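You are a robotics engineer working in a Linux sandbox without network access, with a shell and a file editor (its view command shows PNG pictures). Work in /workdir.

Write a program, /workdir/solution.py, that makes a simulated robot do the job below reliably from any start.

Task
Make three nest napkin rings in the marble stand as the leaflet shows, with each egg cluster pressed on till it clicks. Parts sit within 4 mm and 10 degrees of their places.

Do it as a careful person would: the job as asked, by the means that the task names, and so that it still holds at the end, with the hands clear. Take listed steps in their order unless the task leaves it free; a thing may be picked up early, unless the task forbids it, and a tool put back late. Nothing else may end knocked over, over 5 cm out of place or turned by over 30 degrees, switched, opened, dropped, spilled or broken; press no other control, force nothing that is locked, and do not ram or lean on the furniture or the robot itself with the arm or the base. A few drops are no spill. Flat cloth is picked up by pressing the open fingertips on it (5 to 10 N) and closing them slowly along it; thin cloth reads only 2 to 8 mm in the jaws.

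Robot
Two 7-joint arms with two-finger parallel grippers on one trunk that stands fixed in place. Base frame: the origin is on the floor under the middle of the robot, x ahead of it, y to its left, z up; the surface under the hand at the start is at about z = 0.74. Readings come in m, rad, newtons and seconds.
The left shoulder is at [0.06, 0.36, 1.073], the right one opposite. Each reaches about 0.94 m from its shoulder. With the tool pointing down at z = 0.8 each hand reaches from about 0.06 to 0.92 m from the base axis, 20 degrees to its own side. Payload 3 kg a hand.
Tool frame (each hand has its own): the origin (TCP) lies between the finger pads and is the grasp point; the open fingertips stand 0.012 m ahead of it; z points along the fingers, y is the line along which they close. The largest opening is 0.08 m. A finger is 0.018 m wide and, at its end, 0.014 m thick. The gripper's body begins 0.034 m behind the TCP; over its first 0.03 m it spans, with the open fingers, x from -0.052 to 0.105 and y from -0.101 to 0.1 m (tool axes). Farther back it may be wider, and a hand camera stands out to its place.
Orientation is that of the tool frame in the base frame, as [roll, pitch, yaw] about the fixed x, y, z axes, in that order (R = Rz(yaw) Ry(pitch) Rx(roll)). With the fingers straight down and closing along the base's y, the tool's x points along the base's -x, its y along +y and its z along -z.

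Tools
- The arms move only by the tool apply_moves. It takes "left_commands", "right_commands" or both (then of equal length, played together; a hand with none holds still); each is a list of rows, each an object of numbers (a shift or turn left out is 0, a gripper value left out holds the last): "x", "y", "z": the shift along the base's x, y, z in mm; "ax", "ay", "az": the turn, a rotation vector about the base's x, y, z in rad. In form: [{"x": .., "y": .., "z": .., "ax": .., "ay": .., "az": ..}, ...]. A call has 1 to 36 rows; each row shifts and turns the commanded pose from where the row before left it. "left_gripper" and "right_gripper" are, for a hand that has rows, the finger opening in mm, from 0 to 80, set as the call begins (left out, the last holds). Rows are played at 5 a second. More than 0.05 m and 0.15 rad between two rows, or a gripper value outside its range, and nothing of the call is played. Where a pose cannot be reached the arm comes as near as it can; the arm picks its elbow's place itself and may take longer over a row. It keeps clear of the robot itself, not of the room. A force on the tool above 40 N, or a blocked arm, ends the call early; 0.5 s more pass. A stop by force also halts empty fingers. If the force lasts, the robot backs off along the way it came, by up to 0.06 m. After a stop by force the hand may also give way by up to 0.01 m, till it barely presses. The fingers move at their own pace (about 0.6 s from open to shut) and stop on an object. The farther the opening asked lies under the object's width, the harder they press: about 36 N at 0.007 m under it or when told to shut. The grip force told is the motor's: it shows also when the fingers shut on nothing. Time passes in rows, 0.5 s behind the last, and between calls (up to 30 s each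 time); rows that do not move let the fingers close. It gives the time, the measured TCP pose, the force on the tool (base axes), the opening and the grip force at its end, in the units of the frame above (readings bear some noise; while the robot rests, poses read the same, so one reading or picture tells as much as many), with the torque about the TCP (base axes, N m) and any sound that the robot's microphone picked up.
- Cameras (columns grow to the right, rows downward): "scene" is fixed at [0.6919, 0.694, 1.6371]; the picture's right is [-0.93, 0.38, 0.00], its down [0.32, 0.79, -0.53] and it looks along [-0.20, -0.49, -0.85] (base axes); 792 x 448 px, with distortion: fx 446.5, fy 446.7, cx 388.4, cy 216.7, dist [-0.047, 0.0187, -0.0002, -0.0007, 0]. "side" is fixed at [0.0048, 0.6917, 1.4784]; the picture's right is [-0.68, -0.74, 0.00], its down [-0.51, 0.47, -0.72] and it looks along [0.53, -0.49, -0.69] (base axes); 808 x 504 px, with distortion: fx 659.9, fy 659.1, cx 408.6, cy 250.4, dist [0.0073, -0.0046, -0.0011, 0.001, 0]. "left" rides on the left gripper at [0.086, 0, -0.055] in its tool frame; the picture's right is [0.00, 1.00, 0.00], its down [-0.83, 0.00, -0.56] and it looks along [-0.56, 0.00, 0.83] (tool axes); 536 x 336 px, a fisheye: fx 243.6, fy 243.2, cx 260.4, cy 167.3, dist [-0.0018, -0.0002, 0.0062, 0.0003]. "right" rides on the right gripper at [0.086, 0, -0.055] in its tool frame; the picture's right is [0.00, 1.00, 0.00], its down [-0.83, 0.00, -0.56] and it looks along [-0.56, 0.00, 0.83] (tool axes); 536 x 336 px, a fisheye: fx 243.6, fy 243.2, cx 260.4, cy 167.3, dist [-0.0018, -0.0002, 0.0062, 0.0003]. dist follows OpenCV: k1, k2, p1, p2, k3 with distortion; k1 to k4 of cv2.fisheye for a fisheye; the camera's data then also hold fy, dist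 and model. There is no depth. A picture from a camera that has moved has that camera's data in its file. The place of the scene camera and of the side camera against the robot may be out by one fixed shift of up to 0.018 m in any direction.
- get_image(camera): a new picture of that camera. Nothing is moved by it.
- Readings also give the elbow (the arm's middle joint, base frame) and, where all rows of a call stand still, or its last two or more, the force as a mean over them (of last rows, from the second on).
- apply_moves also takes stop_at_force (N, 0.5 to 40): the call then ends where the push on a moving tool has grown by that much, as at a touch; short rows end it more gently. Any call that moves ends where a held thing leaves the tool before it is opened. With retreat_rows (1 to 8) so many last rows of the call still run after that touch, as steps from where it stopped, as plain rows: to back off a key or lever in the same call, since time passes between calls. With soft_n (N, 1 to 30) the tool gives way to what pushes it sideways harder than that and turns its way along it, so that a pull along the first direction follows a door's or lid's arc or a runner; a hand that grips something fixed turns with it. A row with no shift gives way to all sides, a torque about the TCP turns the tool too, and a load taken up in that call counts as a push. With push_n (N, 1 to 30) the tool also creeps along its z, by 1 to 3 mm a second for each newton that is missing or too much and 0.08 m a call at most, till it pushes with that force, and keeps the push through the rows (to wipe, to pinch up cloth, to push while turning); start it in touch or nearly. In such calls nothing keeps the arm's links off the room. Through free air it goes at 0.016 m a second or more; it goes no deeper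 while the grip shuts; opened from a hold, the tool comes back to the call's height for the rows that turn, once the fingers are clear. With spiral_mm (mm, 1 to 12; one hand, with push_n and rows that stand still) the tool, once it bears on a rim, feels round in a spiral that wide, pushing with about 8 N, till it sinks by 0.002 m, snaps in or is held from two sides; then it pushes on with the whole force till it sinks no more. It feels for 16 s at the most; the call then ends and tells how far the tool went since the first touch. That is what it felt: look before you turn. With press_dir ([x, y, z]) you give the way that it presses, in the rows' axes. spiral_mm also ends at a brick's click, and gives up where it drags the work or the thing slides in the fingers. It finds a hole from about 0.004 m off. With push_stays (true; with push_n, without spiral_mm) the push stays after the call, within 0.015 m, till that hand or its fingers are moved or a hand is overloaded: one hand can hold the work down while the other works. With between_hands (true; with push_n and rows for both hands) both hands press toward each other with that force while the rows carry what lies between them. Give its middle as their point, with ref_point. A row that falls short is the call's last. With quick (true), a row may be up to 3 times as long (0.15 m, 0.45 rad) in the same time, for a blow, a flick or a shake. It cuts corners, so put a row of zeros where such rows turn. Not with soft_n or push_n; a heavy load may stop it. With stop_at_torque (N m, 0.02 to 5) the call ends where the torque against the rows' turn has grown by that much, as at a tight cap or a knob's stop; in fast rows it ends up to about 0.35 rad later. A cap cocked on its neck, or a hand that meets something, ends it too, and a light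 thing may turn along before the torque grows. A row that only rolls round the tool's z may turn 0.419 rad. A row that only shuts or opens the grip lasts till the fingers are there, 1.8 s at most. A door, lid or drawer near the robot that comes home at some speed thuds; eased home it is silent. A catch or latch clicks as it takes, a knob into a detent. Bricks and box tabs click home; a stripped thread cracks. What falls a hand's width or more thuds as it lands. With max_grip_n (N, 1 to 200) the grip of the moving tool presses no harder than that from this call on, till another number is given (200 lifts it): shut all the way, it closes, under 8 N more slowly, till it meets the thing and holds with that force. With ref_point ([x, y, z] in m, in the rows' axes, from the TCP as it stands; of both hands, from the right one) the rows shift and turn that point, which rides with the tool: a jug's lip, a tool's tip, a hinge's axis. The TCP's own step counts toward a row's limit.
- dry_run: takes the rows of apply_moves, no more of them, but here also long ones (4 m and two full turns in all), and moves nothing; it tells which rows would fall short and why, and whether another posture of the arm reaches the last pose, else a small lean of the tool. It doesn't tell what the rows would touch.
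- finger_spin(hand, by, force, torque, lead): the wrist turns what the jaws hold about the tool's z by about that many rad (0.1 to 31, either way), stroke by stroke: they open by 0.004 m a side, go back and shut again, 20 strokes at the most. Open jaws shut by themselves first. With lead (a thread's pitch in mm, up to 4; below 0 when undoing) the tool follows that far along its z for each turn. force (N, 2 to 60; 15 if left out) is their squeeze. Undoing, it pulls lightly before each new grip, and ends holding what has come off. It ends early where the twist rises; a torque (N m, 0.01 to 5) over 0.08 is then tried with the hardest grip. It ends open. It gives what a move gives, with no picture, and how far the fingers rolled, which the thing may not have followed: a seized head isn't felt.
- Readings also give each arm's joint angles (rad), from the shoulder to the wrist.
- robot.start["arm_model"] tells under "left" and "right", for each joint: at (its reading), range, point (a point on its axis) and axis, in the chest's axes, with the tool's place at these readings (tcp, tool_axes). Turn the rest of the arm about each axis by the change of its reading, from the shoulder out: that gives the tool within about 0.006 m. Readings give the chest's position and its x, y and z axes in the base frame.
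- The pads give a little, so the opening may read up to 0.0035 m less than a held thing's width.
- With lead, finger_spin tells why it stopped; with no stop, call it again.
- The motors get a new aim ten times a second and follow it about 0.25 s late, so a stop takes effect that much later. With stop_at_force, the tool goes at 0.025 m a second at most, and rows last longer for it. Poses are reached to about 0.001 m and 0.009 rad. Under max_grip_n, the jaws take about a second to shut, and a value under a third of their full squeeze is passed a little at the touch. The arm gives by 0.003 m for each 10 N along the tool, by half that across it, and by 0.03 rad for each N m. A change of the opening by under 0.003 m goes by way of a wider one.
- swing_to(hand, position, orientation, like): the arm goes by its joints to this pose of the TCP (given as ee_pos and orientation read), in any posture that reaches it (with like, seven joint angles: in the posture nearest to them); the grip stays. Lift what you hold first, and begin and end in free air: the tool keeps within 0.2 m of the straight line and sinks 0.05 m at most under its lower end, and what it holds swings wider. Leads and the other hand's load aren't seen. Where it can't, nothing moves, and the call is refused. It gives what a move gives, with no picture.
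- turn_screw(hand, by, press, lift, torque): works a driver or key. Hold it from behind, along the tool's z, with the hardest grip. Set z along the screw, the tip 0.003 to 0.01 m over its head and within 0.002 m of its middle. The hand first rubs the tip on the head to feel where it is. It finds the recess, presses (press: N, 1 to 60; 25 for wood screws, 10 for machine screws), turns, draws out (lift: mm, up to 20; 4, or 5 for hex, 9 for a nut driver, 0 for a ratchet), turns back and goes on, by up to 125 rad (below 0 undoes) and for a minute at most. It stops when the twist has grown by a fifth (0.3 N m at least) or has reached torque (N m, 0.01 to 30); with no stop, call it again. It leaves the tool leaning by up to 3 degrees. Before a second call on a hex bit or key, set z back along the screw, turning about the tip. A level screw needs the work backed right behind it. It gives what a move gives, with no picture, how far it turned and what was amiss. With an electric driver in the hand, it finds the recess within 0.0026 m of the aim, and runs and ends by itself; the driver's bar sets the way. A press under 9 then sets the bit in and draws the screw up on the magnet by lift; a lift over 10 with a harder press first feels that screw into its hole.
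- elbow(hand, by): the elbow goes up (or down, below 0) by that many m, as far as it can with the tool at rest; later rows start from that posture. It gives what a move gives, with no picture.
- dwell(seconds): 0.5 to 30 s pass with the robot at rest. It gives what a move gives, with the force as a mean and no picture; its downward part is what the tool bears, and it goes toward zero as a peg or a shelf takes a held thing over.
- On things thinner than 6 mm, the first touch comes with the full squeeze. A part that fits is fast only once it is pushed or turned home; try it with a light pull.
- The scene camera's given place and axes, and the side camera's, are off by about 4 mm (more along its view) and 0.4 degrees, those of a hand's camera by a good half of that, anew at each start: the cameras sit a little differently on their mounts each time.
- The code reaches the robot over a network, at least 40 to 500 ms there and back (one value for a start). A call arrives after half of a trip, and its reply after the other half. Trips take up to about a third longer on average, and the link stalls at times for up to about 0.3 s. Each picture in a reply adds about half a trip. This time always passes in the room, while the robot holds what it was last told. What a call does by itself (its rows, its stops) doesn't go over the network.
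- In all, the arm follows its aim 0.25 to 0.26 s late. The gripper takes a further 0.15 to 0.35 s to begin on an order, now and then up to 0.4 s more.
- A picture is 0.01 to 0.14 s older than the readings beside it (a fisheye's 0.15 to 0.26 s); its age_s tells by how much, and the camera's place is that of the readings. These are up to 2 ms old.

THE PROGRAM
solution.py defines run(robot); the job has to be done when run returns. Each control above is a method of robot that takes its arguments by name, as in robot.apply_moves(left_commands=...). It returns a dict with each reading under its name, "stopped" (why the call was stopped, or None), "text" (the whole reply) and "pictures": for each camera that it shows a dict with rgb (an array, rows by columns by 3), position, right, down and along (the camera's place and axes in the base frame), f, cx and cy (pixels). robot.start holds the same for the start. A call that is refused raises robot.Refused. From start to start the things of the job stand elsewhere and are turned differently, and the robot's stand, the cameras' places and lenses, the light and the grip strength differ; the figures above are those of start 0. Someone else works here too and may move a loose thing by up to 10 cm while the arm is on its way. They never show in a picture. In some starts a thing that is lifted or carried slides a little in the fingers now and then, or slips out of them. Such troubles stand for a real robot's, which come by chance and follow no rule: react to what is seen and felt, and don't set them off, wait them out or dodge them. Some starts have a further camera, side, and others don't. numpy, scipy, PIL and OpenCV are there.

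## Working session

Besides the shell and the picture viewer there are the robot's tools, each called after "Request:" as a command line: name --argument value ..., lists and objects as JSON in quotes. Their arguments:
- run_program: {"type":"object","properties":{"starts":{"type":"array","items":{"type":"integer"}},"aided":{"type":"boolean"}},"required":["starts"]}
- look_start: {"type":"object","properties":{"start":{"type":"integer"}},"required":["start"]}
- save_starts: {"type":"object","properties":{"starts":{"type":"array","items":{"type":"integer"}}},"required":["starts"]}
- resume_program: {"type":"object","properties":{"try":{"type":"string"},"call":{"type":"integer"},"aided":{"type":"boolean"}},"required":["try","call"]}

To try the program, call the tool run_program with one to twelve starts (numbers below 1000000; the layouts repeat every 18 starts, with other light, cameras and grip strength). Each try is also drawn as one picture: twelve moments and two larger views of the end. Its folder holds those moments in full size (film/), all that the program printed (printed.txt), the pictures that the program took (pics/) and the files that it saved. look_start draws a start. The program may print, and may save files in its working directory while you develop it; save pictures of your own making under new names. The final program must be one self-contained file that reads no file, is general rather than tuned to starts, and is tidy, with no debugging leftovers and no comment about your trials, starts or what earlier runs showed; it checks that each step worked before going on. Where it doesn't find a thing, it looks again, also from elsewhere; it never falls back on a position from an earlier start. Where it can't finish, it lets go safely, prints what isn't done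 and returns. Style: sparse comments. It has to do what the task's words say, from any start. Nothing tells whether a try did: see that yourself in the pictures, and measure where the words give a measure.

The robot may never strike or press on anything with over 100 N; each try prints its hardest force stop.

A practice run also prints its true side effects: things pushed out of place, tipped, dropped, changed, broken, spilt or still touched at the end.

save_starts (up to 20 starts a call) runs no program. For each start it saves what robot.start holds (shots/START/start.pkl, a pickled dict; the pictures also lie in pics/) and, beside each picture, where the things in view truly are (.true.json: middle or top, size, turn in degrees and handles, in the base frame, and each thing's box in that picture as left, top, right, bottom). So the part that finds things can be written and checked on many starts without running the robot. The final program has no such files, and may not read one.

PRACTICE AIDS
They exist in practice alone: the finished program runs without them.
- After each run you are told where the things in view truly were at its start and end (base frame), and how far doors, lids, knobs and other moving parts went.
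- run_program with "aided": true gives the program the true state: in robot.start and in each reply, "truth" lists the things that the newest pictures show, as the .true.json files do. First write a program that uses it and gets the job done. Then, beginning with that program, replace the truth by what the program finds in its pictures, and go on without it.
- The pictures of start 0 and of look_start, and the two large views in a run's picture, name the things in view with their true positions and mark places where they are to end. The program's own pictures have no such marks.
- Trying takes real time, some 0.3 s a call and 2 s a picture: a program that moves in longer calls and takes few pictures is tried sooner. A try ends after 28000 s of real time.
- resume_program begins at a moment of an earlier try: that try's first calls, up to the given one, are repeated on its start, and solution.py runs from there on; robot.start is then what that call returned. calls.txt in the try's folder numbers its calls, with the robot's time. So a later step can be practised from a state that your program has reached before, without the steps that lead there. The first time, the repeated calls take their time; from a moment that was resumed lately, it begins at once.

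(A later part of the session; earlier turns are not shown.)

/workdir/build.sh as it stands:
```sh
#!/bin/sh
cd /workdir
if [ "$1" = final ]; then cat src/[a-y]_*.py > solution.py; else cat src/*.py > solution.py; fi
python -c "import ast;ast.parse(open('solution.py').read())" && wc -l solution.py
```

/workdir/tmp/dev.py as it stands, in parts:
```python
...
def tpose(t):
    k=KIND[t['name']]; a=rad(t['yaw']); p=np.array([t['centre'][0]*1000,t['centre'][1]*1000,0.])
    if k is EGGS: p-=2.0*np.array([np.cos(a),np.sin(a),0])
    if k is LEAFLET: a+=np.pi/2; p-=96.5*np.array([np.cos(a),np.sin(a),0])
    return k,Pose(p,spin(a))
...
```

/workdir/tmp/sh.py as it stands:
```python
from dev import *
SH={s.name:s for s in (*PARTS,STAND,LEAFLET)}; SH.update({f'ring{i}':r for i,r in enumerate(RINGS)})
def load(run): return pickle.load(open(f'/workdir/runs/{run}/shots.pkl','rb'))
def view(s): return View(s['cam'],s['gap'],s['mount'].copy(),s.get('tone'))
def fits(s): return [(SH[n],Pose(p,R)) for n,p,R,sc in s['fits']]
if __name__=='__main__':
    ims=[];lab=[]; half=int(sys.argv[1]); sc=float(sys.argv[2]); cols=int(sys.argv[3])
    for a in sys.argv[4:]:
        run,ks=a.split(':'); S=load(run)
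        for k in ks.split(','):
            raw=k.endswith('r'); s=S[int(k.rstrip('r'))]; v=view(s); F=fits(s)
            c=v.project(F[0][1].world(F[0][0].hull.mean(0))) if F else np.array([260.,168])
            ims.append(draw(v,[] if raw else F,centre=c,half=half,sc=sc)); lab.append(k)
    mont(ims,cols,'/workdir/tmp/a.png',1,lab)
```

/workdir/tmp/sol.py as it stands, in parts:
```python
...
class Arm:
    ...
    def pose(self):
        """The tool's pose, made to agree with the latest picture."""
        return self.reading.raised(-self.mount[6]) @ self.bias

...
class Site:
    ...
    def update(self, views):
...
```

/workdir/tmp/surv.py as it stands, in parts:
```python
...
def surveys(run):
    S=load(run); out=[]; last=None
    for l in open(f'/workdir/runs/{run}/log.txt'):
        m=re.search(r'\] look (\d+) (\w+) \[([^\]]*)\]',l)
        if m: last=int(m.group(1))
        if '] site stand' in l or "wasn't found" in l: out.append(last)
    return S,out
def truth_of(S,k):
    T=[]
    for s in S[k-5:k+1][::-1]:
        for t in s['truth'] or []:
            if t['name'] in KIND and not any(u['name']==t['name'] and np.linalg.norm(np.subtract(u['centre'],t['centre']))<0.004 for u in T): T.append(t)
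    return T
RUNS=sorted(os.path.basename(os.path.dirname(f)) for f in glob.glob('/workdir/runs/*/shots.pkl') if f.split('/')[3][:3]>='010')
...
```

```bash
cd /workdir; cat src/f_site.py; cat src/z_dev.py
```

```text
# What is known of the table.

class Part:
    """A loose part. It is sure if it has lain there from the start, or has been seen from close by."""

    def __init__(self, shape, pose, sure=True):
        self.shape, self.pose, self.sure = shape, pose, sure

    @property
    def hull(self):
        return self.pose.world(self.shape.hull)

    @property
    def tumbled(self):
        return self.pose.tilt > 0.15 or abs(self.pose.p[2]) > 5


class Site:
    def __init__(self):
        self.stand = self.leaflet = self.outline = self.chart = None
        self.loose = []
        self.built = [0] * len(STAND.pockets)
        self.askew = [False] * len(STAND.pockets)

    def vacancies(self, shape):
        """The pockets that still lack a part of this shape."""
        return [index for index, count in enumerate(self.built) if count <= PARTS.index(shape)]

    def stock(self, shape):
        """The likeliest loose parts of a shape, no more than are still needed."""
        parts = sorted((part for part in self.loose if part.shape is shape), key=lambda part: not part.sure)
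        return parts[:len(self.vacancies(shape))]

    def lacks(self, shape):
        return sum(part.sure for part in self.stock(shape)) < len(self.vacancies(shape))

    def pocket(self, index):
        return self.stand @ Pose([STAND.pockets[index], 0, 0])

    def seats(self, shape, index):
        """The poses in which a part looks as it does in the leaflet."""
        count = {HOOP: 2, FERN: 2, NEST: 12, EGGS: 1}[shape]
        seat = self.pocket(index).raised(SEAT[shape])
        return [seat.turned(2 * np.pi * i / count) for i in range(count)]

    def fixtures(self, but=None):
        rings = [self.pocket(i).world(RINGS[count].hull) for i, count in enumerate(self.built) if i != but]
        return [self.stand.world(STAND.hull), self.leaflet.world(LEAFLET.hull), *rings]

    def obstacles(self, but=None):
        """Points on everything, but for one loose part or the ring in one pocket. Walls stand at the table's far and left edges."""
        if self.leaflet is None:
            return np.zeros((0, 3))
        x, y = self.outline.max(0) - 8
        walls = [dots(line([0, y, z], [x, y, z], 42), line([x, y, z], [x, -600, z], 56)) for z in range(10, 411, 50)]
        return np.vstack(self.fixtures(but) + walls + [part.hull for part in self.loose if part is not but])

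    def off_walls(self, points):
        """Whether a hand can turn freely over these points."""
        return (points[..., :2] < self.outline.max(0) - 150).all(-1)

    def berth(self):
        """Points around the stand that a load clears, in case the stand has been moved."""
        return self.stand.world(dots(*(rectangle(150 + wide, 32 + wide, RINGS[max(self.built)].top, 20, 8) for wide in (20, 60))))

    def ground(self, points, shape=None):
        """The height of the stand or the table under the points; for a shape, also that of its open seats."""
        x, y, _ = self.stand.local(points).T
        heights = np.where((abs(x) < 150) & (abs(y) < 32), STAND.height, 0.0)
        heights[(abs(self.leaflet.local(points)[:, :2] - [104, 0]) < [100, LEAFLET.half_width]).all(1)] = 1000
        for pocket, count in zip(STAND.pockets, self.built):
            if shape is not HOOP and shape in PARTS[count:count + 1]:
                heights[length(x - pocket, y) < 9] = SEAT[shape]
        return heights

    def update(self, views):
        outline, stands, leaflets = find_fixtures(views, self.built, self.stand, self.leaflet)
        for name, matches, least in (("stand", stands, 0.42 if any(self.built) else 0.6), ("leaflet", leaflets, 0.55)):
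            if not matches or matches[0].score < least:
                raise Setback(f"the {name} wasn't found")
        first, known = self.stand is None, [part for part in self.loose if part.sure]
        self.stand, self.leaflet, self.outline = stands[0].pose, leaflets[0].pose, outline
        self.chart = Chart(views, 10, self.fixtures())
        self.loose = [Part(part.shape, part.pose, sure=False) for part in known if part.tumbled]
        for match in find_parts(views, outline, self.stand, self.leaflet, self.fixtures()):
            unmoved = any(part.shape is match.shape and not part.tumbled and apart(part.pose.p, match.pose.p) < 12 for part in known)
            self.loose.append(Part(match.shape, match.pose, (first or unmoved) and self.lacks(match.shape)))

    def adjust(self, index, view):
        """Correct the stand's pose by a close view of one pocket or ring."""
        pocket, count = self.pocket(index), self.built[index]
        match = locate_ring(RINGS[count], pocket, view)
        if match.edge < (0.3 if count else 0.5):
            raise Setback("the stand is no longer where it was")
        self.stand = Pose(match.pose.p, pocket.R if count else match.pose.R) @ Pose([-STAND.pockets[index], 0, 0])

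    def suspects(self, shape, scene):
        """Places where a missing part may be, given the scene of the last trouble."""
        pattern = [(shape.patches[0][0], dots(circle(6, 0, 8)), 1.0)]
        blobs = [pose.p for pose in self.chart.peaks(pattern, [0.0], self.outline, 40, 40)
                 if all(apart(pose.p, part.pose.p) > 45 for part in self.loose if part.sure)]
        places = [part.pose.p for part in self.stock(shape) if not part.sure] + scene
        places += sorted(blobs, key=lambda blob: sum(apart(blob, point) for point in scene))[:4]
        hidden = self.stand.world([(x, y, 0) for y in (0, -70, 70) for x in STAND.pockets])
        places += sorted(hidden, key=lambda place: sum(apart(place, point) for point in scene))
        return [place for i, place in enumerate(places) if all(apart(place, other) > 30 for other in places[:i])]

    def identify(self, shape, views, place):
        """Look for a further part of a shape near a place, lying any way up, and take note of it."""
        placed = [Part(part, self.pocket(i).raised(SEAT[part])) for i, count in enumerate(self.built) for part in PARTS[:count]]
        known = [part for part in self.loose + placed if part.sure and apart(part.pose.p, place) < 220]
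        pale = (HOOP, EGGS)
        lookalikes = [part.hull for part in known if part.shape is shape or shape in pale and part.shape in pale]
        lookalikes += [self.stand.world(STAND.hull)] * (shape in pale)
        for score, pose in find_tumbled(shape, views, place, lambda points: self.ground(points, shape), lookalikes):
            centre = middle(shape, pose)
            if score > 0.4 and all(np.linalg.norm(centre - middle(part.shape, part.pose)) > 15 for part in known if part.shape is shape):
                self.loose = [part for part in self.loose if part.sure or apart(part.pose.p, centre) > 35]
                return self.note(Part(shape, pose))

    def note(self, part):
        """Count a part that has fallen right into its seat as built, and any other as loose."""
        for index, count in enumerate(self.built):
            if part.shape is not EGGS and count == PARTS.index(part.shape):
                seat = min(self.seats(part.shape, index), key=part.pose.angle_to)
                askew = part.pose.tilt if part.shape is NEST else part.pose.angle_to(seat)
                if np.linalg.norm(part.pose.p - seat.p) < 3.5 and askew < rad(7):
                    self.built[index] += 1
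                    return
        if not part.tumbled:
            part.pose = Pose(part.pose.p * [1, 1, 0], spin(part.pose.yaw))
        self.loose.insert(0, part)

    def verify(self, view):
        """Make sure that a close view doesn't show bare table where the stand or a part should be."""
        things = [(STAND, self.stand, 0.3, 0.4)] + [(part.shape, part.pose, 0.6, 0.8) for part in self.loose if part.sure]
        for shape, pose, shown, bare in things:
            points = pose.world(np.vstack([points for _, points in shape.patches]))
            uv = view.project(points)
            seen = view.sees(uv) & (np.linalg.norm(points - view.camera.p, axis=1) < 300)
            if seen.mean() > shown and lookup(view.colours["table"], uv[seen]).mean() > bare:
                self.find_again(shape, pose, view)

    def find_again(self, shape, pose, view):
        """The exact pose of a thing that is known roughly."""
        match = locate(shape, pose, view, 14, 0.25)
        if not (match and match.good):
            self.forget(pose)
            raise Setback(f"the {shape.name} is no longer where it was")
        return match.pose

    def forget(self, pose):
        self.loose = [part for part in self.loose if part.pose is not pose]

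    def inner_spots(self):
        spots = grid(0, 25).reshape(-1, 3)
        return spots[within(self.outline, spots, 80) & self.off_walls(spots) & (spots[:, 0] > 350)]

    def room(self, points):
        return cKDTree(self.obstacles()[:, :2]).query(points[..., :2], distance_upper_bound=100)[0]

    def free_spots(self):
        """Places on the table to put a part down, those with room and near the middle first."""
        spots = self.inner_spots()
        room = self.room(spots)
        merit = np.minimum(room, 85) - 0.08 * length(spots[:, 0] - 520, spots[:, 1] - self.stand.p[1] / 2)
        chosen = []
        for i in np.argsort(-merit):
            if room[i] > 58 and all(apart(spots[i], other) > 40 for other in chosen):
                chosen.append(spots[i])
        return chosen

    def bends(self, start, goal):
        """Points at which a carry may bend, those first that keep it short and over bare table."""
        bends = np.vstack([(start + goal) / 2, self.inner_spots()])
        shares, cost = np.linspace(0, 1, 30)[:, None, None], 0
        for end in (start, goal):
            exposure = ramp(self.room(end + shares * (bends - end)), 60, 20).mean(0)
            cost += length(*(bends - end).T[:2]) * (1 + 6 * exposure)
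        return bends[np.argsort(cost)]


# ---- development tail ----
import pickle, time, traceback, sys
np.set_printoptions(precision=1, suppress=True, linewidth=220)
_LOG = open('log.txt', 'w'); _SHOTS = []; _ST = {'n': 0, 'clock': 0, 'truth': None}
def _log(*a):
    print(f"[{_ST['n']} {_ST['clock']:.0f}s]", *a, file=_LOG, flush=True)
def _pp(p): return f"{p.p} yaw {np.degrees(p.yaw):.1f} tilt {np.degrees(p.tilt):.1f}"
def _tp(p): return f"{p.p} yaw {np.degrees(Pose(R=p.R @ DOWN).yaw):.1f} tilt {180 - np.degrees(p.tilt):.1f}"
class _Robot:
    def __init__(s, r): s.r = r; s.start = r.start; s.Refused = r.Refused
    def __getattr__(s, k):
        f = getattr(s.r, k)
        def g(**kw):
            _ST['n'] += 1
            o = f(**kw); _ST['clock'] = o.get('clock', _ST['clock']) or _ST['clock']
            if o.get('truth'): _ST['truth'] = o['truth']
            if k == 'apply_moves':
                side = 'left' if 'left_commands' in kw else 'right'
                rows = kw[side + '_commands']
                extra = [l[:220] for l in o['text'].split('\n') if l.strip() and not l.startswith(('left_', 'right_', 'chest', 'clock', 'stopped', 'truth', side + ' joints allow', 'left joints', 'right joints'))]
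                _log('   ', side[0], len(rows), np.array([sum(r.get(c, 0) for r in rows) for c in 'xyz']), {a: b for a, b in kw.items() if 'commands' not in a},
                     '->', np.array(o[side + '_ee_pos']) * 1000, 'gap', round(o[side + '_finger_gap'] * 1000, 1), 'F', o[side + '_wrist_force'], 'q3', o[side + '_joint angles'][2], 'elb', o[side + '_elbow'][1], (o['stopped'] or '')[:200], extra or '')
            return o
        return g
def _wrap(owner, name, after):
    f = owner[name] if isinstance(owner, dict) else getattr(owner, name)
    def g(*a, **k):
        r = f(*a, **k)
        try: after(r, *a, **k)
        except Exception: _log('DEVERR', traceback.format_exc()[-300:])
        return r
    if isinstance(owner, dict): owner[name] = g
    else: setattr(owner, name, g)
def _shot(view, arm):
    view.no = len(_SHOTS)
    _SHOTS.append(dict(cam=view.data, gap=view.gap, mount=arm.mount.copy(), tone=arm.tone, side=arm.side, call=_ST['n'], fits=[], truth=_ST['truth'],
                       load=arm.load and arm.load.name, held=arm.load and (arm.held.p, arm.held.R)))
    _log('look', view.no, arm.side, _tp(view.tool), 'bias', arm.bias.p, np.degrees(between(np.eye(3), arm.bias.R)))
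def _name(s): return getattr(s, 'name', None) or (f'ring{len(s.parts)}' if hasattr(s, 'parts') else 'stand')
def _fit(m, shape, guess, view, *a, **k):
    if m: _SHOTS[view.no]['fits'].append((_name(shape), m.pose.p, m.pose.R, m.score))
    if sys._getframe(2).f_code.co_name not in ('confirm', 'calibrate', '<listcomp>'):
        _log('fit', _name(shape), m and f"{_pp(m.pose)} off {view.tool.R.T @ (m.pose.p - guess.p)} rot {np.degrees(view.tool.R.T @ between(guess.R, m.pose.R))} score {m.score:.2f} e {m.edge:.2f} c {m.colour:.2f} n {len(m.points)}")
_wrap(Arm, 'look', _shot); _wrap(globals(), 'locate', _fit); _wrap(globals(), 'locate_held', _fit); _wrap(globals(), 'locate_ring', _fit)
_wrap(globals(), 'calibrate', lambda r, m, g: _log('calibrate', np.round(m, 2).tolist(), [(_name(x[0].shape), len(x)) for x in g]))
_wrap(Site, 'update', lambda r, s, v: _log('site stand', _pp(s.stand), 'leaflet', _pp(s.leaflet), *[f"\n      {p.shape.name} {_pp(p.pose)} {p.sure}" for p in s.loose]))
_wrap(Job, 'approach', lambda r, j, arm, part, g: _log('APPROACH', r, part.shape.name, _pp(part.pose), arm.side, 'interim' * g.interim, _tp(part.pose @ g.tool)))
_wrap(Job, 'grip', lambda r, j, arm, part, g: _log('GRIP', part.shape.name, _pp(part.pose), arm.side, 'width', g.width, 'cost', round(g.cost, 1), 'rest', _pp(g.rest), 'tool', _tp(part.pose @ g.tool)))
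def _found(r, shape, views, place, *a):
    _log('TUMBLED', shape.name, place, *[f"\n      {s:.2f} {_pp(p)}" for s, p in r[:3]])
    print('exam', shape.name[:4], f"{r[0][0]:.2f} t{np.degrees(r[0][1].tilt):.0f}", _ST['n'])
    for v in views: _SHOTS[v.no]['fits'].append((shape.name, r[0][1].p, r[0][1].R, r[0][0]))
_wrap(globals(), 'find_tumbled', _found)
_wrap(Arm, 'manages', lambda r, arm, tool, o: _log('manages', r, arm.side, _tp(tool)))
_wrap(Job, 'lower', lambda r, j, arm, seat, rim: (_log('LOWER', arm.load.name, r, (arm.pose @ arm.held).p - seat.p), r or print('miss', arm.load.name, _ST['n'])))
_wrap(Job, 'put_down', lambda r, *a: (_log('PUT DOWN'), print('put down', _ST['n'])))
_wrap(globals(), 'fern_twist', lambda r, *a: (_log('TWIST', np.degrees(r)), print(f'tw {np.degrees(r):.0f}', end='; ')))
_wrap(Setback, '__init__', lambda r, s, *a: _log('SETBACK', *a))
_run = run
def run(robot):
    t0 = time.process_time()
    try: _run(_Robot(robot))
    except Exception:
        _log(traceback.format_exc()); print(traceback.format_exc()[-500:])
    finally:
        pickle.dump(_SHOTS, open('shots.pkl', 'wb'))
        print('calls', _ST['n'], 'pics', len(_SHOTS), 'clock', _ST['clock'], 'cpu', round(time.process_time() - t0))
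```

```bash
cd /workdir; cat src/g_job.py
```

```text
# The job.

RELAY_COST = 25.0
ASKEW = rad(4.5)
ROUNDS, REPEATS = 20, 6


class Job:
    def __init__(self, robot):
        self.arms = [Arm(robot, "right"), Arm(robot, "left")]
        self.site = Site()
        self.surveys = 0

    def travel(self, arm, goal, gap=None, still=0):
        for other in self.arms:
            if other is not arm and self.site.stand:
                self.park(other)
        if arm.load and apart(arm.aim.p, goal.p) > 60:
            arm.travel(self.route(arm, goal), np.vstack([self.site.obstacles(), self.site.berth()]), gap, still)
        else:
            arm.travel([goal], self.site.obstacles(), gap, still)

    def route(self, arm, goal):
        start = arm.aim
        for bend in self.site.bends(start.p, goal.p):
            share = apart(start.p, bend) / (apart(start.p, bend) + apart(bend, goal.p))
            halfway = arm.sweep(start, goal, [share])[0]
            halfway = halfway.shifted((bend - halfway.p) * [1, 1, 0])
            if arm.strain(halfway) < np.inf:
                return [halfway, goal]
        return [goal]

    def park(self, arm):
        if not arm.parked:
            arm.travel([arm.rest], self.site.obstacles())

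    def look_from(self, arm, tool, gap=None):
        self.travel(arm, tool, gap, still=1)
        return arm.look()

    def suits(self, arm, tool):
        """Whether a pose is an easy one to look from."""
        return arm.strain(tool) < 8 and self.site.off_walls(tool.p) and clearance(tool, 80, self.site.obstacles()) > 12

    def survey(self):
        """Look the whole table over, each time from slightly different places."""
        shift, yaw, pitch = [(0, 0, 0), (35, 0.3, 0.3), (-35, -0.3, 0.3)][self.surveys % 3]
        self.surveys += 1
        stations = {"right": [(680, -170), (420, -170)], "left": [(420, 130), (645, 130), (645, 430), (420, 430)]}
        views = []
        for arm in self.arms:
            for x, y in stations[arm.side]:
                tool = level_tool(x - abs(shift), y + shift, 220, yaw, pitch if x < 500 else 0)
                views.append(self.look_from(arm, tool, 80))
            self.park(arm)
        self.site.update(views)

    def calibrate(self, arm):
        """Find how the camera sits on the hand, from views of the same things from several sides."""
        things = [(RINGS[count], self.site.pocket(i)) for i, count in enumerate(self.site.built)]
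        things += [(part.shape, part.pose) for part in self.site.loose if part.sure and not part.tumbled]
        places = np.array([pose.p for _, pose in things])

        def stations(spot):
            return [level_tool(*spot[:2], z, rad(yaw), rad(pitch)) for yaw, pitch, z in
                    ((60, 0, 115), (30, -15, 135), (0, 0, 100), (-30, 20, 125), (-60, 0, 115))]

        spots = grid(0, 30).reshape(-1, 3)
        richness = np.exp(-(np.linalg.norm(spots[:, None] - places, axis=2) / 110) ** 2).sum(1)
        for spot in spots[np.argsort(-richness)]:
            if all(self.suits(arm, tool) for tool in stations(spot)):
                break
        else:
            raise Setback(f"there is no room to check the {arm.side} camera")
        views = []
        for tool in stations(spot):
            views.append(self.look_from(arm, tool, 80))
            self.site.verify(views[-1])
        for radius, swing in ((14, 0.1), (4, 0.02)):
            groups = []
            for shape, pose in things:
                matches = [locate(shape, pose, view, radius, swing) for view in views
                           if np.linalg.norm(view.camera.p - pose.p) < 300]
                groups.append([match for match in matches if match and match.good])
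            groups = [group for group in groups if len(group) > 2]
            if not groups:
                raise Setback(f"nothing showed to check the {arm.side} camera by")
            calibrate(arm.mount, groups)
            things = [(group[0].shape, Pose(np.mean([match.pose.p for match in group], axis=0), group[0].pose.R))
                      for group in groups]
        arm.calibrated = True

    def examine(self, shape, place):
        """Look at a place from several sides for a part that is missing."""
        def stations(arm):
            for yaw, pitch, z in ((65, 0, 135), (20, 20, 135), (-20, -12, 150), (-65, 0, 135), (-120 * arm.sign, 0, 135)):
                tools = [level_tool(*(place + nearer * unit(arm.shoulder - place))[:2], z, rad(yaw), rad(pitch))
                         for nearer in (0, 60, -60, 120)]
                yield from [tool for tool in tools if self.suits(arm, tool)][:1]

        arm = max(self.arms, key=lambda arm: sum(1 - apart(tool.p, place) / 200 for tool in stations(arm)) + arm.calibrated)
        tools = list(stations(arm))
        if len(tools) > 1:
            if not arm.calibrated:
                self.calibrate(arm)
            self.site.identify(shape, [self.look_from(arm, tool, 80) for tool in tools], place)

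    def take_stock(self):
        """Find all parts that are still needed; a tumbled one is put on its feet."""
        scene = [arm.pose.p * [1, 1, 0] for arm in self.arms if self.site.stand and not arm.parked]
        for arm in self.arms:
            if arm.load:
                self.put_down(arm)
        self.survey()
        for shape in filter(self.site.lacks, PARTS):
            for place in self.site.suspects(shape, scene):
                if self.site.lacks(shape):
                    self.examine(shape, place)
        for index, count in enumerate(self.site.built):
            if FERN in PARTS[:count] and all(apart(part.pose.p, self.site.pocket(index).p) > 35 for part in self.site.loose):
                self.straighten(index)
        for part in self.site.loose:
            if part.sure and part.tumbled:
                self.set_right(part)

    def set_right(self, part):
        """If a tumbled or hemmed-in part can be pinched, put it down in the open, as nearly upright as the hand allows."""
        obstacles = np.vstack([self.site.obstacles(), part.pose.world(body(part.shape))])

        def bound(way):
            arm, grasp = way
            return arm.strain(part.pose @ grasp.tool) + grasp.cost + 4 * (not arm.calibrated)

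        def cost(way):
            arm, grasp = way
            tool = part.pose @ grasp.tool
            total = bound(way) + crowding(tool, grasp.opening, obstacles, least=-1.0)
            return total if total < np.inf and arm.manages(tool, obstacles) else np.inf

        _, way = cheapest(itertools.product(self.arms, pinches(part.shape, part.pose, self.site.ground)), bound, cost)
        if way:
            arm, grasp = way
            if not arm.calibrated:
                self.calibrate(arm)
            self.travel(arm, (part.pose @ grasp.tool).at_height(HOVER + part.pose.p[2]), grasp.opening)
            arm.glide((part.pose @ grasp.tool).raised(60))
            self.grip(arm, part, grasp)
            self.put_down(arm)
            raise Setback(f"a stray {part.shape.name} has been put down anew")
        if part.shape in TOUCHES and not part.tumbled:
            self.drag(part)

    def drag(self, part):
        """Draw a part that no pinch can reach out into the open, with the shut fingertips pressed on it."""
        obstacles = self.site.obstacles(part)
        nearest = cKDTree(obstacles).query

        def room(step):
            return np.prod([nearest(part.hull + share * step)[0].min() for share in (0.2, 0.5, 1)])

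        def cost(way):
            arm, start, end = way
            return 10 * (np.pi - start.tilt) + sum(arm.strain(tool) + crowding(tool, 0, obstacles) for tool in (start, end))

        for step in sorted(dots(circle(50, 0, 16)), key=room, reverse=True)[:6]:
            _, way = cheapest([(arm, part.pose @ touch, part.pose.shifted(step) @ touch)
                               for arm in self.arms if arm.calibrated for touch in TOUCHES[part.shape]], cost)
            if way:
                arm, start, _ = way
                self.travel(arm, start.at_height(HOVER), 0)
                arm.glide(start.raised(60))
                self.site.forget(part.pose)
                arm.feel(start.p[2] - 4, 3, 2.0)
                arm.expect(start, 5)
                arm.play(arm.sweep(arm.aim, arm.aim.shifted(step), np.linspace(0, 1, 16)), push_n=4, press_dir=[0, 0, -1])
                arm.rise(45)
                raise Setback(f"a stray {part.shape.name} has been drawn out into the open")

    def best_seat(self, arm, shape, hold, opening):
        """The cost and the pose for placing a part when the tool has the pose hold in its frame."""
        index = self.site.vacancies(shape)[0]
        around = self.site.obstacles(index)
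        return cheapest(self.site.seats(shape, index), lambda seat: arm.strain(seat @ hold),
                        lambda seat: arm.strain(seat @ hold) + crowding(seat @ hold, opening, around))

    def best_way(self, parts):
        """The cost, and the part, arm and grasp, for filling the next place. One that needs a regrasp costs more."""
        def bound(way):
            part, arm, grasp = way
            return (arm.strain(part.pose @ grasp.tool) + grasp.cost + RELAY_COST * grasp.interim
                    + 0.005 * np.linalg.norm(arm.pose.p - part.pose.p))

        def cost(way):
            part, arm, grasp = way
            tool = part.pose @ grasp.tool
            if arm.strain(tool.at_height(HOVER)) == np.inf:
                return np.inf
            taking = bound(way) + crowding(tool, grasp.opening, obstacles[part])
            if taking == np.inf or grasp.interim:
                return taking
            return taking + min(RELAY_COST, self.best_seat(arm, part.shape, grasp.closed, grasp.release)[0])

        obstacles = {part: self.site.obstacles(part) for part in parts}
        return cheapest([(part, arm, grasp) for part in parts for arm in self.arms for grasp in GRASPS[part.shape]], bound, cost)

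    def fetch(self, shape):
        """Pick up a part; gives the arm that holds it."""
        parts = [part for part in self.site.stock(shape) if not part.tumbled]
        for _ in range(5):
            _, way = self.best_way(parts)
            if not way:
                break
            part, arm, grasp = way
            if self.approach(arm, part, grasp):
                self.grip(arm, part, grasp)
                return arm
        for part in parts:
            if part.sure:
                self.set_right(part)
        raise Setback(f"no {shape.name} was found that a hand can take")

    def approach(self, arm, part, grasp):
        """Come down over a part in two stages, with a look at each. Tells whether the grasp still suits."""
        if not arm.calibrated:
            self.calibrate(arm)
        tool = planned = part.pose @ grasp.tool
        for height in (HOVER, planned.p[2] + (50 if part.shape is HOOP else 42)):
            view = self.look_from(arm, tool.at_height(height), grasp.opening)
            part.pose = self.site.find_again(part.shape, part.pose, view)
            self.site.verify(view)
            tool = part.pose @ grasp.tool
            if tool.angle_to(planned) > 0.3 or crowding(tool, grasp.opening, self.site.obstacles(part)) == np.inf:
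                return False
        return True

    def grip(self, arm, part, grasp):
        tool = part.pose @ grasp.tool
        arm.glide(tool.at_height(arm.aim.p[2]))
        touched = arm.feel(tool.p[2], 4, 3.0)
        self.site.forget(part.pose)
        arm.expect(tool, 5)
        if touched:
            arm.rise(1.2)
        arm.close()
        if not grasp.holds(arm.gap):
            arm.open(grasp.opening)
            arm.failed.append(tool)
            raise Setback(f"the fingers didn't get hold of the {part.shape.name}")
        nominal = grasp.closed.inverse()
        along_pads = arm.pose.local(part.pose.p) - nominal.p
        arm.load, arm.grasp, arm.grip_gap = part.shape, grasp, arm.gap
        arm.held = nominal.shifted(along_pads * [1, 0, 1])
        arm.rise(12)

    def check_load(self, arm, view):
        """Measure how the part sits in the fingers, and keep it out of the view's other measurements."""
        match = locate_held(arm.load, view.tool @ arm.held, view)
        if match.edge > 0.25:
            arm.held = view.tool.inverse() @ match.pose
        view.hide((view.tool @ arm.held).world(arm.load.hull))
        return match.edge > 0.25

    def free_place(self, arm):
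        """A pose on the table for the held part, if possible one from which it can go straight to its seat."""
        shape, grasp, obstacles = arm.load, arm.grasp, self.site.obstacles()
        heading, choices, tried = arm.pose.yaw - (grasp.rest @ grasp.closed).yaw, [], 0
        for spot in self.site.free_spots():
            before = len(choices)
            for angle in rad(np.arange(-135, 181, 45)):
                pose = Pose(spot, spin(heading + angle))
                tool = pose @ grasp.rest @ grasp.closed
                cost = max(arm.strain(tool), arm.strain(tool.raised(35))) + crowding(tool, grasp.opening, obstacles)
                if cost < np.inf:
                    onward = self.best_way([Part(shape, pose)])[0]
                    choices.append((cost + abs(angle) + (onward if onward < RELAY_COST else 100), pose, tool))
            tried += len(choices) > before
            if tried > 20 or sum(choice[0] < 100 for choice in choices) > 5:
                break
        for _, pose, tool in sorted(choices, key=lambda choice: choice[0]):
            if tool.tilt > rad(155) or arm.manages(tool, obstacles):
                return pose
        raise Setback(f"there is no free spot for the {shape.name}")

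    def put_down(self, arm):
        shape, grasp, pose = arm.load, arm.grasp, self.free_place(arm)
        self.check_load(arm, self.look_from(arm, (pose @ grasp.rest @ grasp.closed).raised(35)))
        tool = pose @ grasp.rest @ arm.held.inverse()
        arm.glide(tool.raised(12))
        if not arm.feel(tool.p[2] - 8, 3, 1.5):
            arm.failed.append(tool)
            raise Setback(f"the {shape.name} didn't come to rest on the table")
        arm.open(grasp.opening)
        arm.glide(arm.aim.at_height(shape.height + 30))
        self.site.loose.insert(0, Part(shape, pose, sure=grasp.rest.tilt == 0))

    def insert(self, arm):
        """Put the held part in its place. Tells whether the way it is held allowed that."""
        shape, grasp, index = arm.load, arm.grasp, self.site.vacancies(arm.load)[0]
        rim = RINGS[self.site.built[index]].top
        for side in (1, -1):
            cost, seat = self.best_seat(arm, shape, arm.held.inverse(), grasp.release)
            if grasp.interim or cost == np.inf:
                return False
            tool = seat.at_height(rim + 18) @ arm.held.inverse()
            aside = tool.R[:, 1] * side * (24 if shape in (HOOP, FERN) else 0)
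            view = self.look_from(arm, tool.shifted(aside).raised(8 * (shape is not HOOP)))
            if not self.check_load(arm, view) or (view.tool @ arm.held).tilt > 0.2:
                return False
            self.site.adjust(index, view)
            seat = min(self.site.seats(shape, index), key=seat.angle_to)
            if self.lower(arm, seat, rim):
                arm.open(grasp.release)
                self.site.built[index] += 1
                arm.rise(45, still=1)
                if shape is not EGGS:
                    self.check_seat(arm, shape, index, seat)
                return True
            arm.rise(15)
        raise Setback(f"the {shape.name} won't go into its place")

    def lower(self, arm, seat, rim):
        """Feel the held part past the rim of its pocket or the tip of its post, and home. Eggs are home at the click."""
        shape, tool = arm.load, seat @ arm.held.inverse()
        entry, home = rim - seat.p[2], tool.p[2]
        arm.glide(tool.raised(entry + 8))
        for offset in np.array([(0, 0), (0, 1), (0, -1), (1, 0), (-1, 0)]) * (0.6 if shape is HOOP else 1.4):
            arm.glide(tool.shifted(seat.R[:, :2] @ offset).raised(entry + 4))
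            touched = arm.feel(home - 5, 4, 1.2)
            clicked = "heard: snap" in arm.text
            if shape in (HOOP, EGGS) and (clicked or arm.pose.p[2] < home + entry - 2):
                arm.feel(home - 7, 12 if shape is EGGS else 8, 1.0)
                clicked |= "heard: snap" in arm.text
            if clicked if shape is EGGS else touched and abs(arm.pose.p[2] - home) < 3.5:
                return True
            arm.glide(arm.aim.at_height(home + entry + 4))
        return False

    def check_seat(self, arm, shape, index, seat):
        """Make sure, from up to three angles, that a part has stayed in its seat, and that a fern lies straight."""
        for _ in range(3):
            match = locate(shape, seat, arm.look(), 6, 0.3)
            if match and match.good:
                if shape is FERN and seat.angle_to(match.pose) > ASKEW:
                    self.straighten(index)
                return
            arm.glide(arm.aim.raised(10).turned(-0.3 * np.sign(arm.twist(arm.aim)[0])), still=1)
        self.site.built[index] -= 1
        raise Setback(f"the {shape.name} didn't stay in its place")

    def straighten(self, index):
        """Look at the fern of a ring, and turn it back if it lies askew."""
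        stations = {(arm, (self.site.pocket(index) @ grasp.closed).at_height(HOVER + 10)): grasp.cost
                    for arm in self.arms if arm.calibrated for grasp in GRASPS[FERN]}
        _, way = cheapest(stations, lambda way: way[0].strain(way[1]) + stations[way])
        for tries_left in (3, 2, 1, 0) if way else ():
            arm, station = way
            view = self.look_from(arm, station, 80)
            self.site.adjust(index, view)
            twist = fern_twist(RINGS[self.site.built[index]], self.site.pocket(index).raised(SEAT[FERN]), view)
            self.site.askew[index] = abs(twist) > 2 * ASKEW
            if abs(twist) < ASKEW or not (tries_left and self.turn_fern(arm, index, twist)):
                return

    def turn_fern(self, arm, index, twist):
        """Lead a leaf round between the half-open fingers. Tells whether there was a way to."""
        pocket = self.site.pocket(index)
        arc = [pocket.raised(SEAT[FERN]).turned(angle) for angle in np.linspace(twist, 0, int(abs(twist) / 0.06) + 2)]
        around = np.vstack([self.site.obstacles(index), pocket.world(RINGS[self.site.built[index]].crown)])
        _, grasp = cheapest(LEAF_GRASPS, lambda grasp: grasp.cost + max(
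            arm.strain(pose @ grasp.tool) + crowding(pose @ grasp.tool, grasp.opening, around) for pose in arc))
        if grasp:
            tools = [pose @ grasp.tool for pose in arc]
            self.travel(arm, tools[0].at_height(HOVER), grasp.opening)
            if not arm.feel(tools[0].p[2], 3, 3.0):
                arm.open(grasp.width + 1)
                arm.play([arm.aim] + tools + tools[-1:], stop_at_force=3)
                arm.open(grasp.opening)
            arm.rise(45)
        return bool(grasp)

    def build(self):
        for shape in PARTS:
            regrasps = 0
            while self.site.vacancies(shape):
                arm = self.fetch(shape)
                if self.insert(arm):
                    regrasps = 0
                    continue
                self.put_down(arm)
                regrasps += 1
                if regrasps > 3:
                    raise Setback(f"no hold on the {shape.name} lets it be put in its place")

    def withdraw(self, arm):
        """Let go of what the hand holds, gently, and take it out of the way."""
        if arm.load:
            try:
                self.put_down(arm)
            except Setback:
                arm.feel(0, 3, 4.0)
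                arm.open(arm.grasp.release)
        self.park(arm)


def attempt(robot, *steps):
    """Take the steps; gives what went wrong, if anything did."""
    try:
        for step in steps:
            step()
    except (Setback, robot.Refused) as trouble:
        print(trouble)
        return str(trouble)


def run(robot):
    job, troubles = Job(robot), Counter()
    while sum(troubles.values()) < ROUNDS and max(troubles.values(), default=0) < REPEATS:
        trouble = attempt(robot, job.take_stock, job.build)
        if not trouble:
            break
        troubles[trouble, sum(job.site.built)] += 1
    for arm in job.arms:
        attempt(robot, lambda: job.withdraw(arm))
    for number, count in enumerate(job.site.built, 1):
        if count < len(PARTS):
            print(f"Not done: ring {number} lacks its {', '.join(part.name for part in PARTS[count:])}.")
        if job.site.askew[number - 1]:
            print(f"Not done: the fern of ring {number} lies askew.")
```

```bash
cd /workdir/tmp; cat surv.py | head -30; cat > t42.py <<'E'
from surv import *
run=[r for r in RUNS if r.startswith('027') and r.endswith('68')][0]
S,ks=surveys(run); k=ks[0]
V=[view(s) for s in S[k-5:k+1]]; TT=truth_of(S,k); T=[tpose(t) for t in TT]
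site=Site(); site.update(V)
for p in site.loose: print(p.shape.name,p.pose.p.round(1),p.sure)
print()
for t,(s,p) in zip(TT,T): print(s.name,p.p.round(1))
E
python t42.py; grep -n "site stand" -A14 ../runs/027*68/log.txt | head -20; grep -n SETBACK ../runs/027*68/log.txt
```

```text
# survey test set: (run, first shot index) groups of six views; evaluates Site.update against truth
from sh import *
import re,os,time
def surveys(run):
    S=load(run); out=[]; last=None
    for l in open(f'/workdir/runs/{run}/log.txt'):
        m=re.search(r'\] look (\d+) (\w+) \[([^\]]*)\]',l)
        if m: last=int(m.group(1))
        if '] site stand' in l or "wasn't found" in l: out.append(last)
    return S,out
def truth_of(S,k):
    T=[]
    for s in S[k-5:k+1][::-1]:
        for t in s['truth'] or []:
            if t['name'] in KIND and not any(u['name']==t['name'] and np.linalg.norm(np.subtract(u['centre'],t['centre']))<0.004 for u in T): T.append(t)
    return T
RUNS=sorted(os.path.basename(os.path.dirname(f)) for f in glob.glob('/workdir/runs/*/shots.pkl') if f.split('/')[3][:3]>='010')
if __name__=='__main__':
    for run in sys.argv[1:]:
        S,ks=surveys(run); n=int(run.split('start')[1]); T=things(n)
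        for k in ks[:1] if os.environ.get('FIRST') else ks:
            V=[view(s) for s in S[k-5:k+1]]
            t0=time.time()
            outline,st,lf=find_fixtures(V,[])
            ts=[p for s,p in T if s is STAND][0]; tl=[p for s,p in T if s is LEAFLET]
            print(run,k,'stand',[(round(apart(m.pose.p,ts.p)),round(m.score,2)) for m in st],'leaflet',[(np.round(tl[0].local(m.pose.p)[:2]).tolist() if tl else np.round(m.pose.p[:2]).tolist(),round(m.score,2)) for m in lf],round(time.time()-t0,1))
nest [522.  162.5   0. ] True
nest [ 636.5 -167.6    0. ] True
hoop [608.8 290.7   0. ] True
egg cluster [ 643. -348.    0.] True
fern [392.1 424.3   0. ] True
egg cluster [ 873.7 -162.1    0. ] True
fern [624.  432.3   0. ] True
nest [ 423.6 -265.     0. ] True
hoop [441.3  90.5   0. ] True
fern [359.5 211.5   0. ] True
hoop [713.  191.7   0. ] True
egg cluster [504.1 -91.9   0. ] True

stand [621.  56.   0.]
hoop [606. 286.   0.]
fern [355. 211.   0.]
nest [524. 162.   0.]
hoop [712. 192.   0.]
fern [621. 431.   0.]
nest [ 422. -278.    0.]
hoop [446.  91.   0.]
fern [389. 423.   0.]
nest [ 641. -164.    0.]
egg cluster [508.2 -89.2   0. ]
egg cluster [ 647.9 -342.7    0. ]
egg cluster [ 875.8 -161.     0. ]
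leaflet [759.5 206.7   0. ]
16:[15 31s] site stand [623.8  57.8   0. ] yaw -95.7 tilt 0.0 leaflet [763.8 209.8   0. ] yaw -1.5 tilt 0.0 
17-      nest [522.  162.5   0. ] yaw 0.0 tilt 0.0 True 
18-      nest [ 636.5 -167.6    0. ] yaw 0.0 tilt 0.0 True 
19-      hoop [608.8 290.7   0. ] yaw 53.3 tilt 0.0 True 
20-      egg cluster [ 643. -348.    0.] yaw 158.1 tilt 0.0 True 
21-      fern [392.1 424.3   0. ] yaw 53.5 tilt 0.0 True 
22-      egg cluster [ 873.7 -162.1    0. ] yaw 86.2 tilt 0.0 True 
23-      fern [624.  432.3   0. ] yaw 98.3 tilt 0.0 True 
24-      nest [ 423.6 -265.     0. ] yaw 0.0 tilt 0.0 True 
25-      hoop [441.3  90.5   0. ] yaw -14.1 tilt 0.0 True 
26-      fern [359.5 211.5   0. ] yaw 125.5 tilt 0.0 True 
27-      hoop [713.  191.7   0. ] yaw 73.0 tilt 0.0 True 
28-      egg cluster [504.1 -91.9   0. ] yaw -23.7 tilt 0.0 True
29-[16 44s]     l 21 [ 239.8 -319.8 -300. ] {'left_gripper': 80.0} -> [619.7 150.2 880.8] gap 80.1 F [-1.0, 0.5, -0.6] q3 0.283 elb 0.3201  
30-[17 46s]     l 4 [  0.   -0.5 -25.3] {'left_gripper': 80.0} -> [618.7 149.3 855.1] gap 80.1 F [-0.2, -0.3, 0.2] q3 0.265 elb 0.3159  
--
191:[145 315s] site stand [620.8  56.9   0. ] yaw -95.5 tilt 0.0 leaflet [763.5 207.    0. ] yaw -1.4 tilt 0.0 
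192-      fern [355.2 211.7   0. ] yaw 125.7 tilt 0.0 True 
193-      fern [388.7 423.3   0. ] yaw 53.3 tilt 0.0 True 
194-      nest [ 420.3 -282.4    0. ] yaw 0.0 tilt 0.0 False 
173:[127 272s] SETBACK INJ fern d46 h90 127
313:[248 491s] SETBACK a stray fern has been put down anew
423:[331 687s] SETBACK the fern is no longer where it was
660:[510 1112s] SETBACK INJ egg cluster d79 h97 510
```

```bash
cd /workdir; sed -i 's/match = locate(shape, pose, view, 14, 0.25)/match = locate(shape, pose, view, 18, 0.25)/' src/f_site.py; grep -n "view, 18, 0.25" src/f_site.py; ./build.sh; cat tmp/inject_tail.py; cat tmp/inject_tail.py >> solution.py
```

```text
148:        match = locate(shape, pose, view, 18, 0.25)
1907 solution.py

def _experiment(robot):
    seed = int(abs(robot.start['right_ee_pos'][0]) * 1e4 + robot.start['pictures']['left']['rgb'].sum() % 1000)
    rng = np.random.default_rng(seed)
    plan = {(PARTS[k], int(rng.integers(3))): rng.uniform(0, _FAR) for k in rng.choice(_KINDS, 2, replace=False)}
    trig = {}; play = Arm.play; insert = Job.insert
    def dplay(arm, poses, gap=None, **o):
        if trig and arm.load and not o:
            for i, p in enumerate(poses):
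                if i and apart((p @ arm.held).p, trig['at']) < trig['d']:
                    if i > 2: play(arm, poses[:i - 1])
                    w = arm.grasp.width; name = arm.load.name; arm.load = None; where = (p @ arm.held).p
                    rest = poses[max(i - 2, 0):i + 1]
                    play(arm, rest + rest[-1:] * 3, w + 8)
                    rest = poses[i:]
                    if len(rest) > 1: play(arm, rest, w + 14)
                    _log('INJECT', name, where, trig['d']); d = trig['d']; trig.clear()
                    raise Setback(f"INJ {name} d{d:.0f} h{where[2]:.0f} {_ST['n']}")
        play(arm, poses, gap, **o)
    def dinsert(job, arm):
        index = job.site.vacancies(arm.load)[0]; trig.clear()
        if (arm.load, index) in plan and not arm.grasp.interim:
            trig.update(at=job.site.pocket(index).p, d=max(plan.pop((arm.load, index)), 3 if arm.load in (NEST, EGGS) else 27))
        try: return insert(job, arm)
        finally: trig.clear()
    Arm.play = dplay; Job.insert = dinsert
    _real(robot)
_real = _run; _run = _experiment; _FAR = 90; _KINDS = [0, 1, 2, 3]
```

Request:
run_program --starts '[60,74]' --aided true

```text
start 60: the program ran to its end; ended at 1372 s after 946 calls; force stops 0; side effects: none; picture: runs/029_start60/film.png
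truly, at the start (base frame, m): marble stand middle [0.624, 0.121, 0.751], turned -87.0 degrees; steel hoop middle [0.479, 0.416, 0.773], turned 147.0 degrees; fern sprig middle [0.396, 0.257, 0.744], turned -73.0 degrees; twig nest middle [0.603, -0.133, 0.747], turned -90.0 degrees; steel hoop middle [0.545, 0.341, 0.773], turned -172.0 degrees; fern sprig middle [0.642, 0.398, 0.744], turned 101.0 degrees; twig nest middle [0.508, 0.058, 0.747], turned -4.0 degrees; steel hoop middle [0.727, 0.005, 0.773], turned -106.0 degrees; fern sprig middle [0.508, 0.178, 0.744], turned -172.0 degrees; twig nest middle [0.597, -0.283, 0.747], turned -125.0 degrees; egg cluster middle [0.743, -0.243, 0.753], turned -14.0 degrees; egg cluster middle [0.675, -0.116, 0.753], turned -180.0 degrees; egg cluster middle [0.503, -0.253, 0.753], turned 99.0 degrees
truly, at the end (base frame, m): marble stand middle [0.624, 0.121, 0.751], turned -87.0 degrees; steel hoop middle [0.62, 0.22, 0.784], turned 93.0 degrees; fern sprig middle [0.625, 0.119, 0.803], turned -86.0 degrees; twig nest middle [0.62, 0.219, 0.814], turned -56.0 degrees; steel hoop middle [0.625, 0.119, 0.784], turned 93.0 degrees; fern sprig middle [0.62, 0.219, 0.803], turned 94.0 degrees; twig nest middle [0.624, 0.119, 0.814], turned -90.0 degrees; steel hoop middle [0.629, 0.02, 0.784], turned -87.0 degrees; fern sprig middle [0.629, 0.021, 0.803], turned -91.0 degrees; twig nest middle [0.629, 0.02, 0.814], turned -117.0 degrees; egg cluster middle [0.625, 0.117, 0.825], turned -88.0 degrees; egg cluster middle [0.629, 0.018, 0.825], turned -87.0 degrees; egg cluster middle [0.62, 0.218, 0.825], turned -87.0 degrees
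the fingers didn't get hold of the fern
exam fern 0.71 t1 162
tw 1; INJ nest d11 h92 276
exam nest 0.51 t64 308
tw 1; tw 1; put down 748
a stray nest has been put down anew
exam nest 0.54 t2 784
tw 0; tw 1; tw -9; tw -3; INJ egg cluster d30 h97 861
exam egg  0.71 t2 893
tw 1; tw 1; tw -4; calls 946 pics 123 clock 1371.7 cpu 122

start 74: the program ran to its end; ended at 1314 s after 686 calls; force stops 0; side effects: none; picture: runs/029_start74/film.png
truly, at the start (base frame, m): marble stand middle [0.578, 0.223, 0.751], turned 104.0 degrees; steel hoop middle [0.604, 0.552, 0.773], turned 67.0 degrees; fern sprig middle [0.444, 0.241, 0.744], turned -71.0 degrees; twig nest middle [0.522, -0.025, 0.747], turned -99.0 degrees; steel hoop middle [0.539, 0.421, 0.773], turned -116.0 degrees; fern sprig middle [0.718, 0.461, 0.744], turned -99.0 degrees; twig nest middle [0.469, -0.18, 0.747], turned 42.0 degrees; steel hoop middle [0.743, 0.252, 0.773], turned -98.0 degrees; fern sprig middle [0.355, 0.358, 0.744], turned 165.0 degrees; twig nest middle [0.738, 0.157, 0.747], turned -29.0 degrees; egg cluster middle [0.464, 0.124, 0.753], turned -58.0 degrees; egg cluster middle [0.634, 0.008, 0.753], turned 56.0 degrees; egg cluster middle [0.69, 0.282, 0.753], turned -172.0 degrees; leaflet middle [0.893, 0.234, 0.873], turned -90.0 degrees
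truly, at the end (base frame, m): marble stand middle [0.578, 0.223, 0.751], turned 104.0 degrees; steel hoop middle [0.579, 0.224, 0.784], turned 104.0 degrees; fern sprig middle [0.553, 0.319, 0.803], turned -75.0 degrees; twig nest middle [0.553, 0.319, 0.814], turned -50.0 degrees; steel hoop middle [0.553, 0.319, 0.784], turned -76.0 degrees; fern sprig middle [0.578, 0.224, 0.803], turned -77.0 degrees; twig nest middle [0.604, 0.126, 0.814], turned 86.0 degrees; steel hoop middle [0.603, 0.126, 0.784], turned -76.0 degrees; fern sprig middle [0.604, 0.126, 0.803], turned 104.0 degrees; twig nest middle [0.578, 0.224, 0.814], turned -71.0 degrees; egg cluster middle [0.604, 0.124, 0.825], turned -76.0 degrees; egg cluster middle [0.579, 0.222, 0.825], turned -76.0 degrees; egg cluster middle [0.553, 0.317, 0.825], turned -76.0 degrees
INJ hoop d27 h35 42
exam hoop 0.61 t0 76
put down 177
a stray hoop has been put down anew
exam hoop 0.61 t0 220
put down 275
the nest is no longer where it was
exam nest 0.62 t3 405
tw 0; tw 0; tw -0; INJ egg cluster d27 h96 509
exam egg  0.60 t99 537
tw 1; tw -11; tw -1; tw 1; put down 589
a stray egg cluster has been put down anew
exam egg  0.71 t1 631
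tw 0; tw -2; tw 0; calls 686 pics 135 clock 1313.7 cpu 166
```

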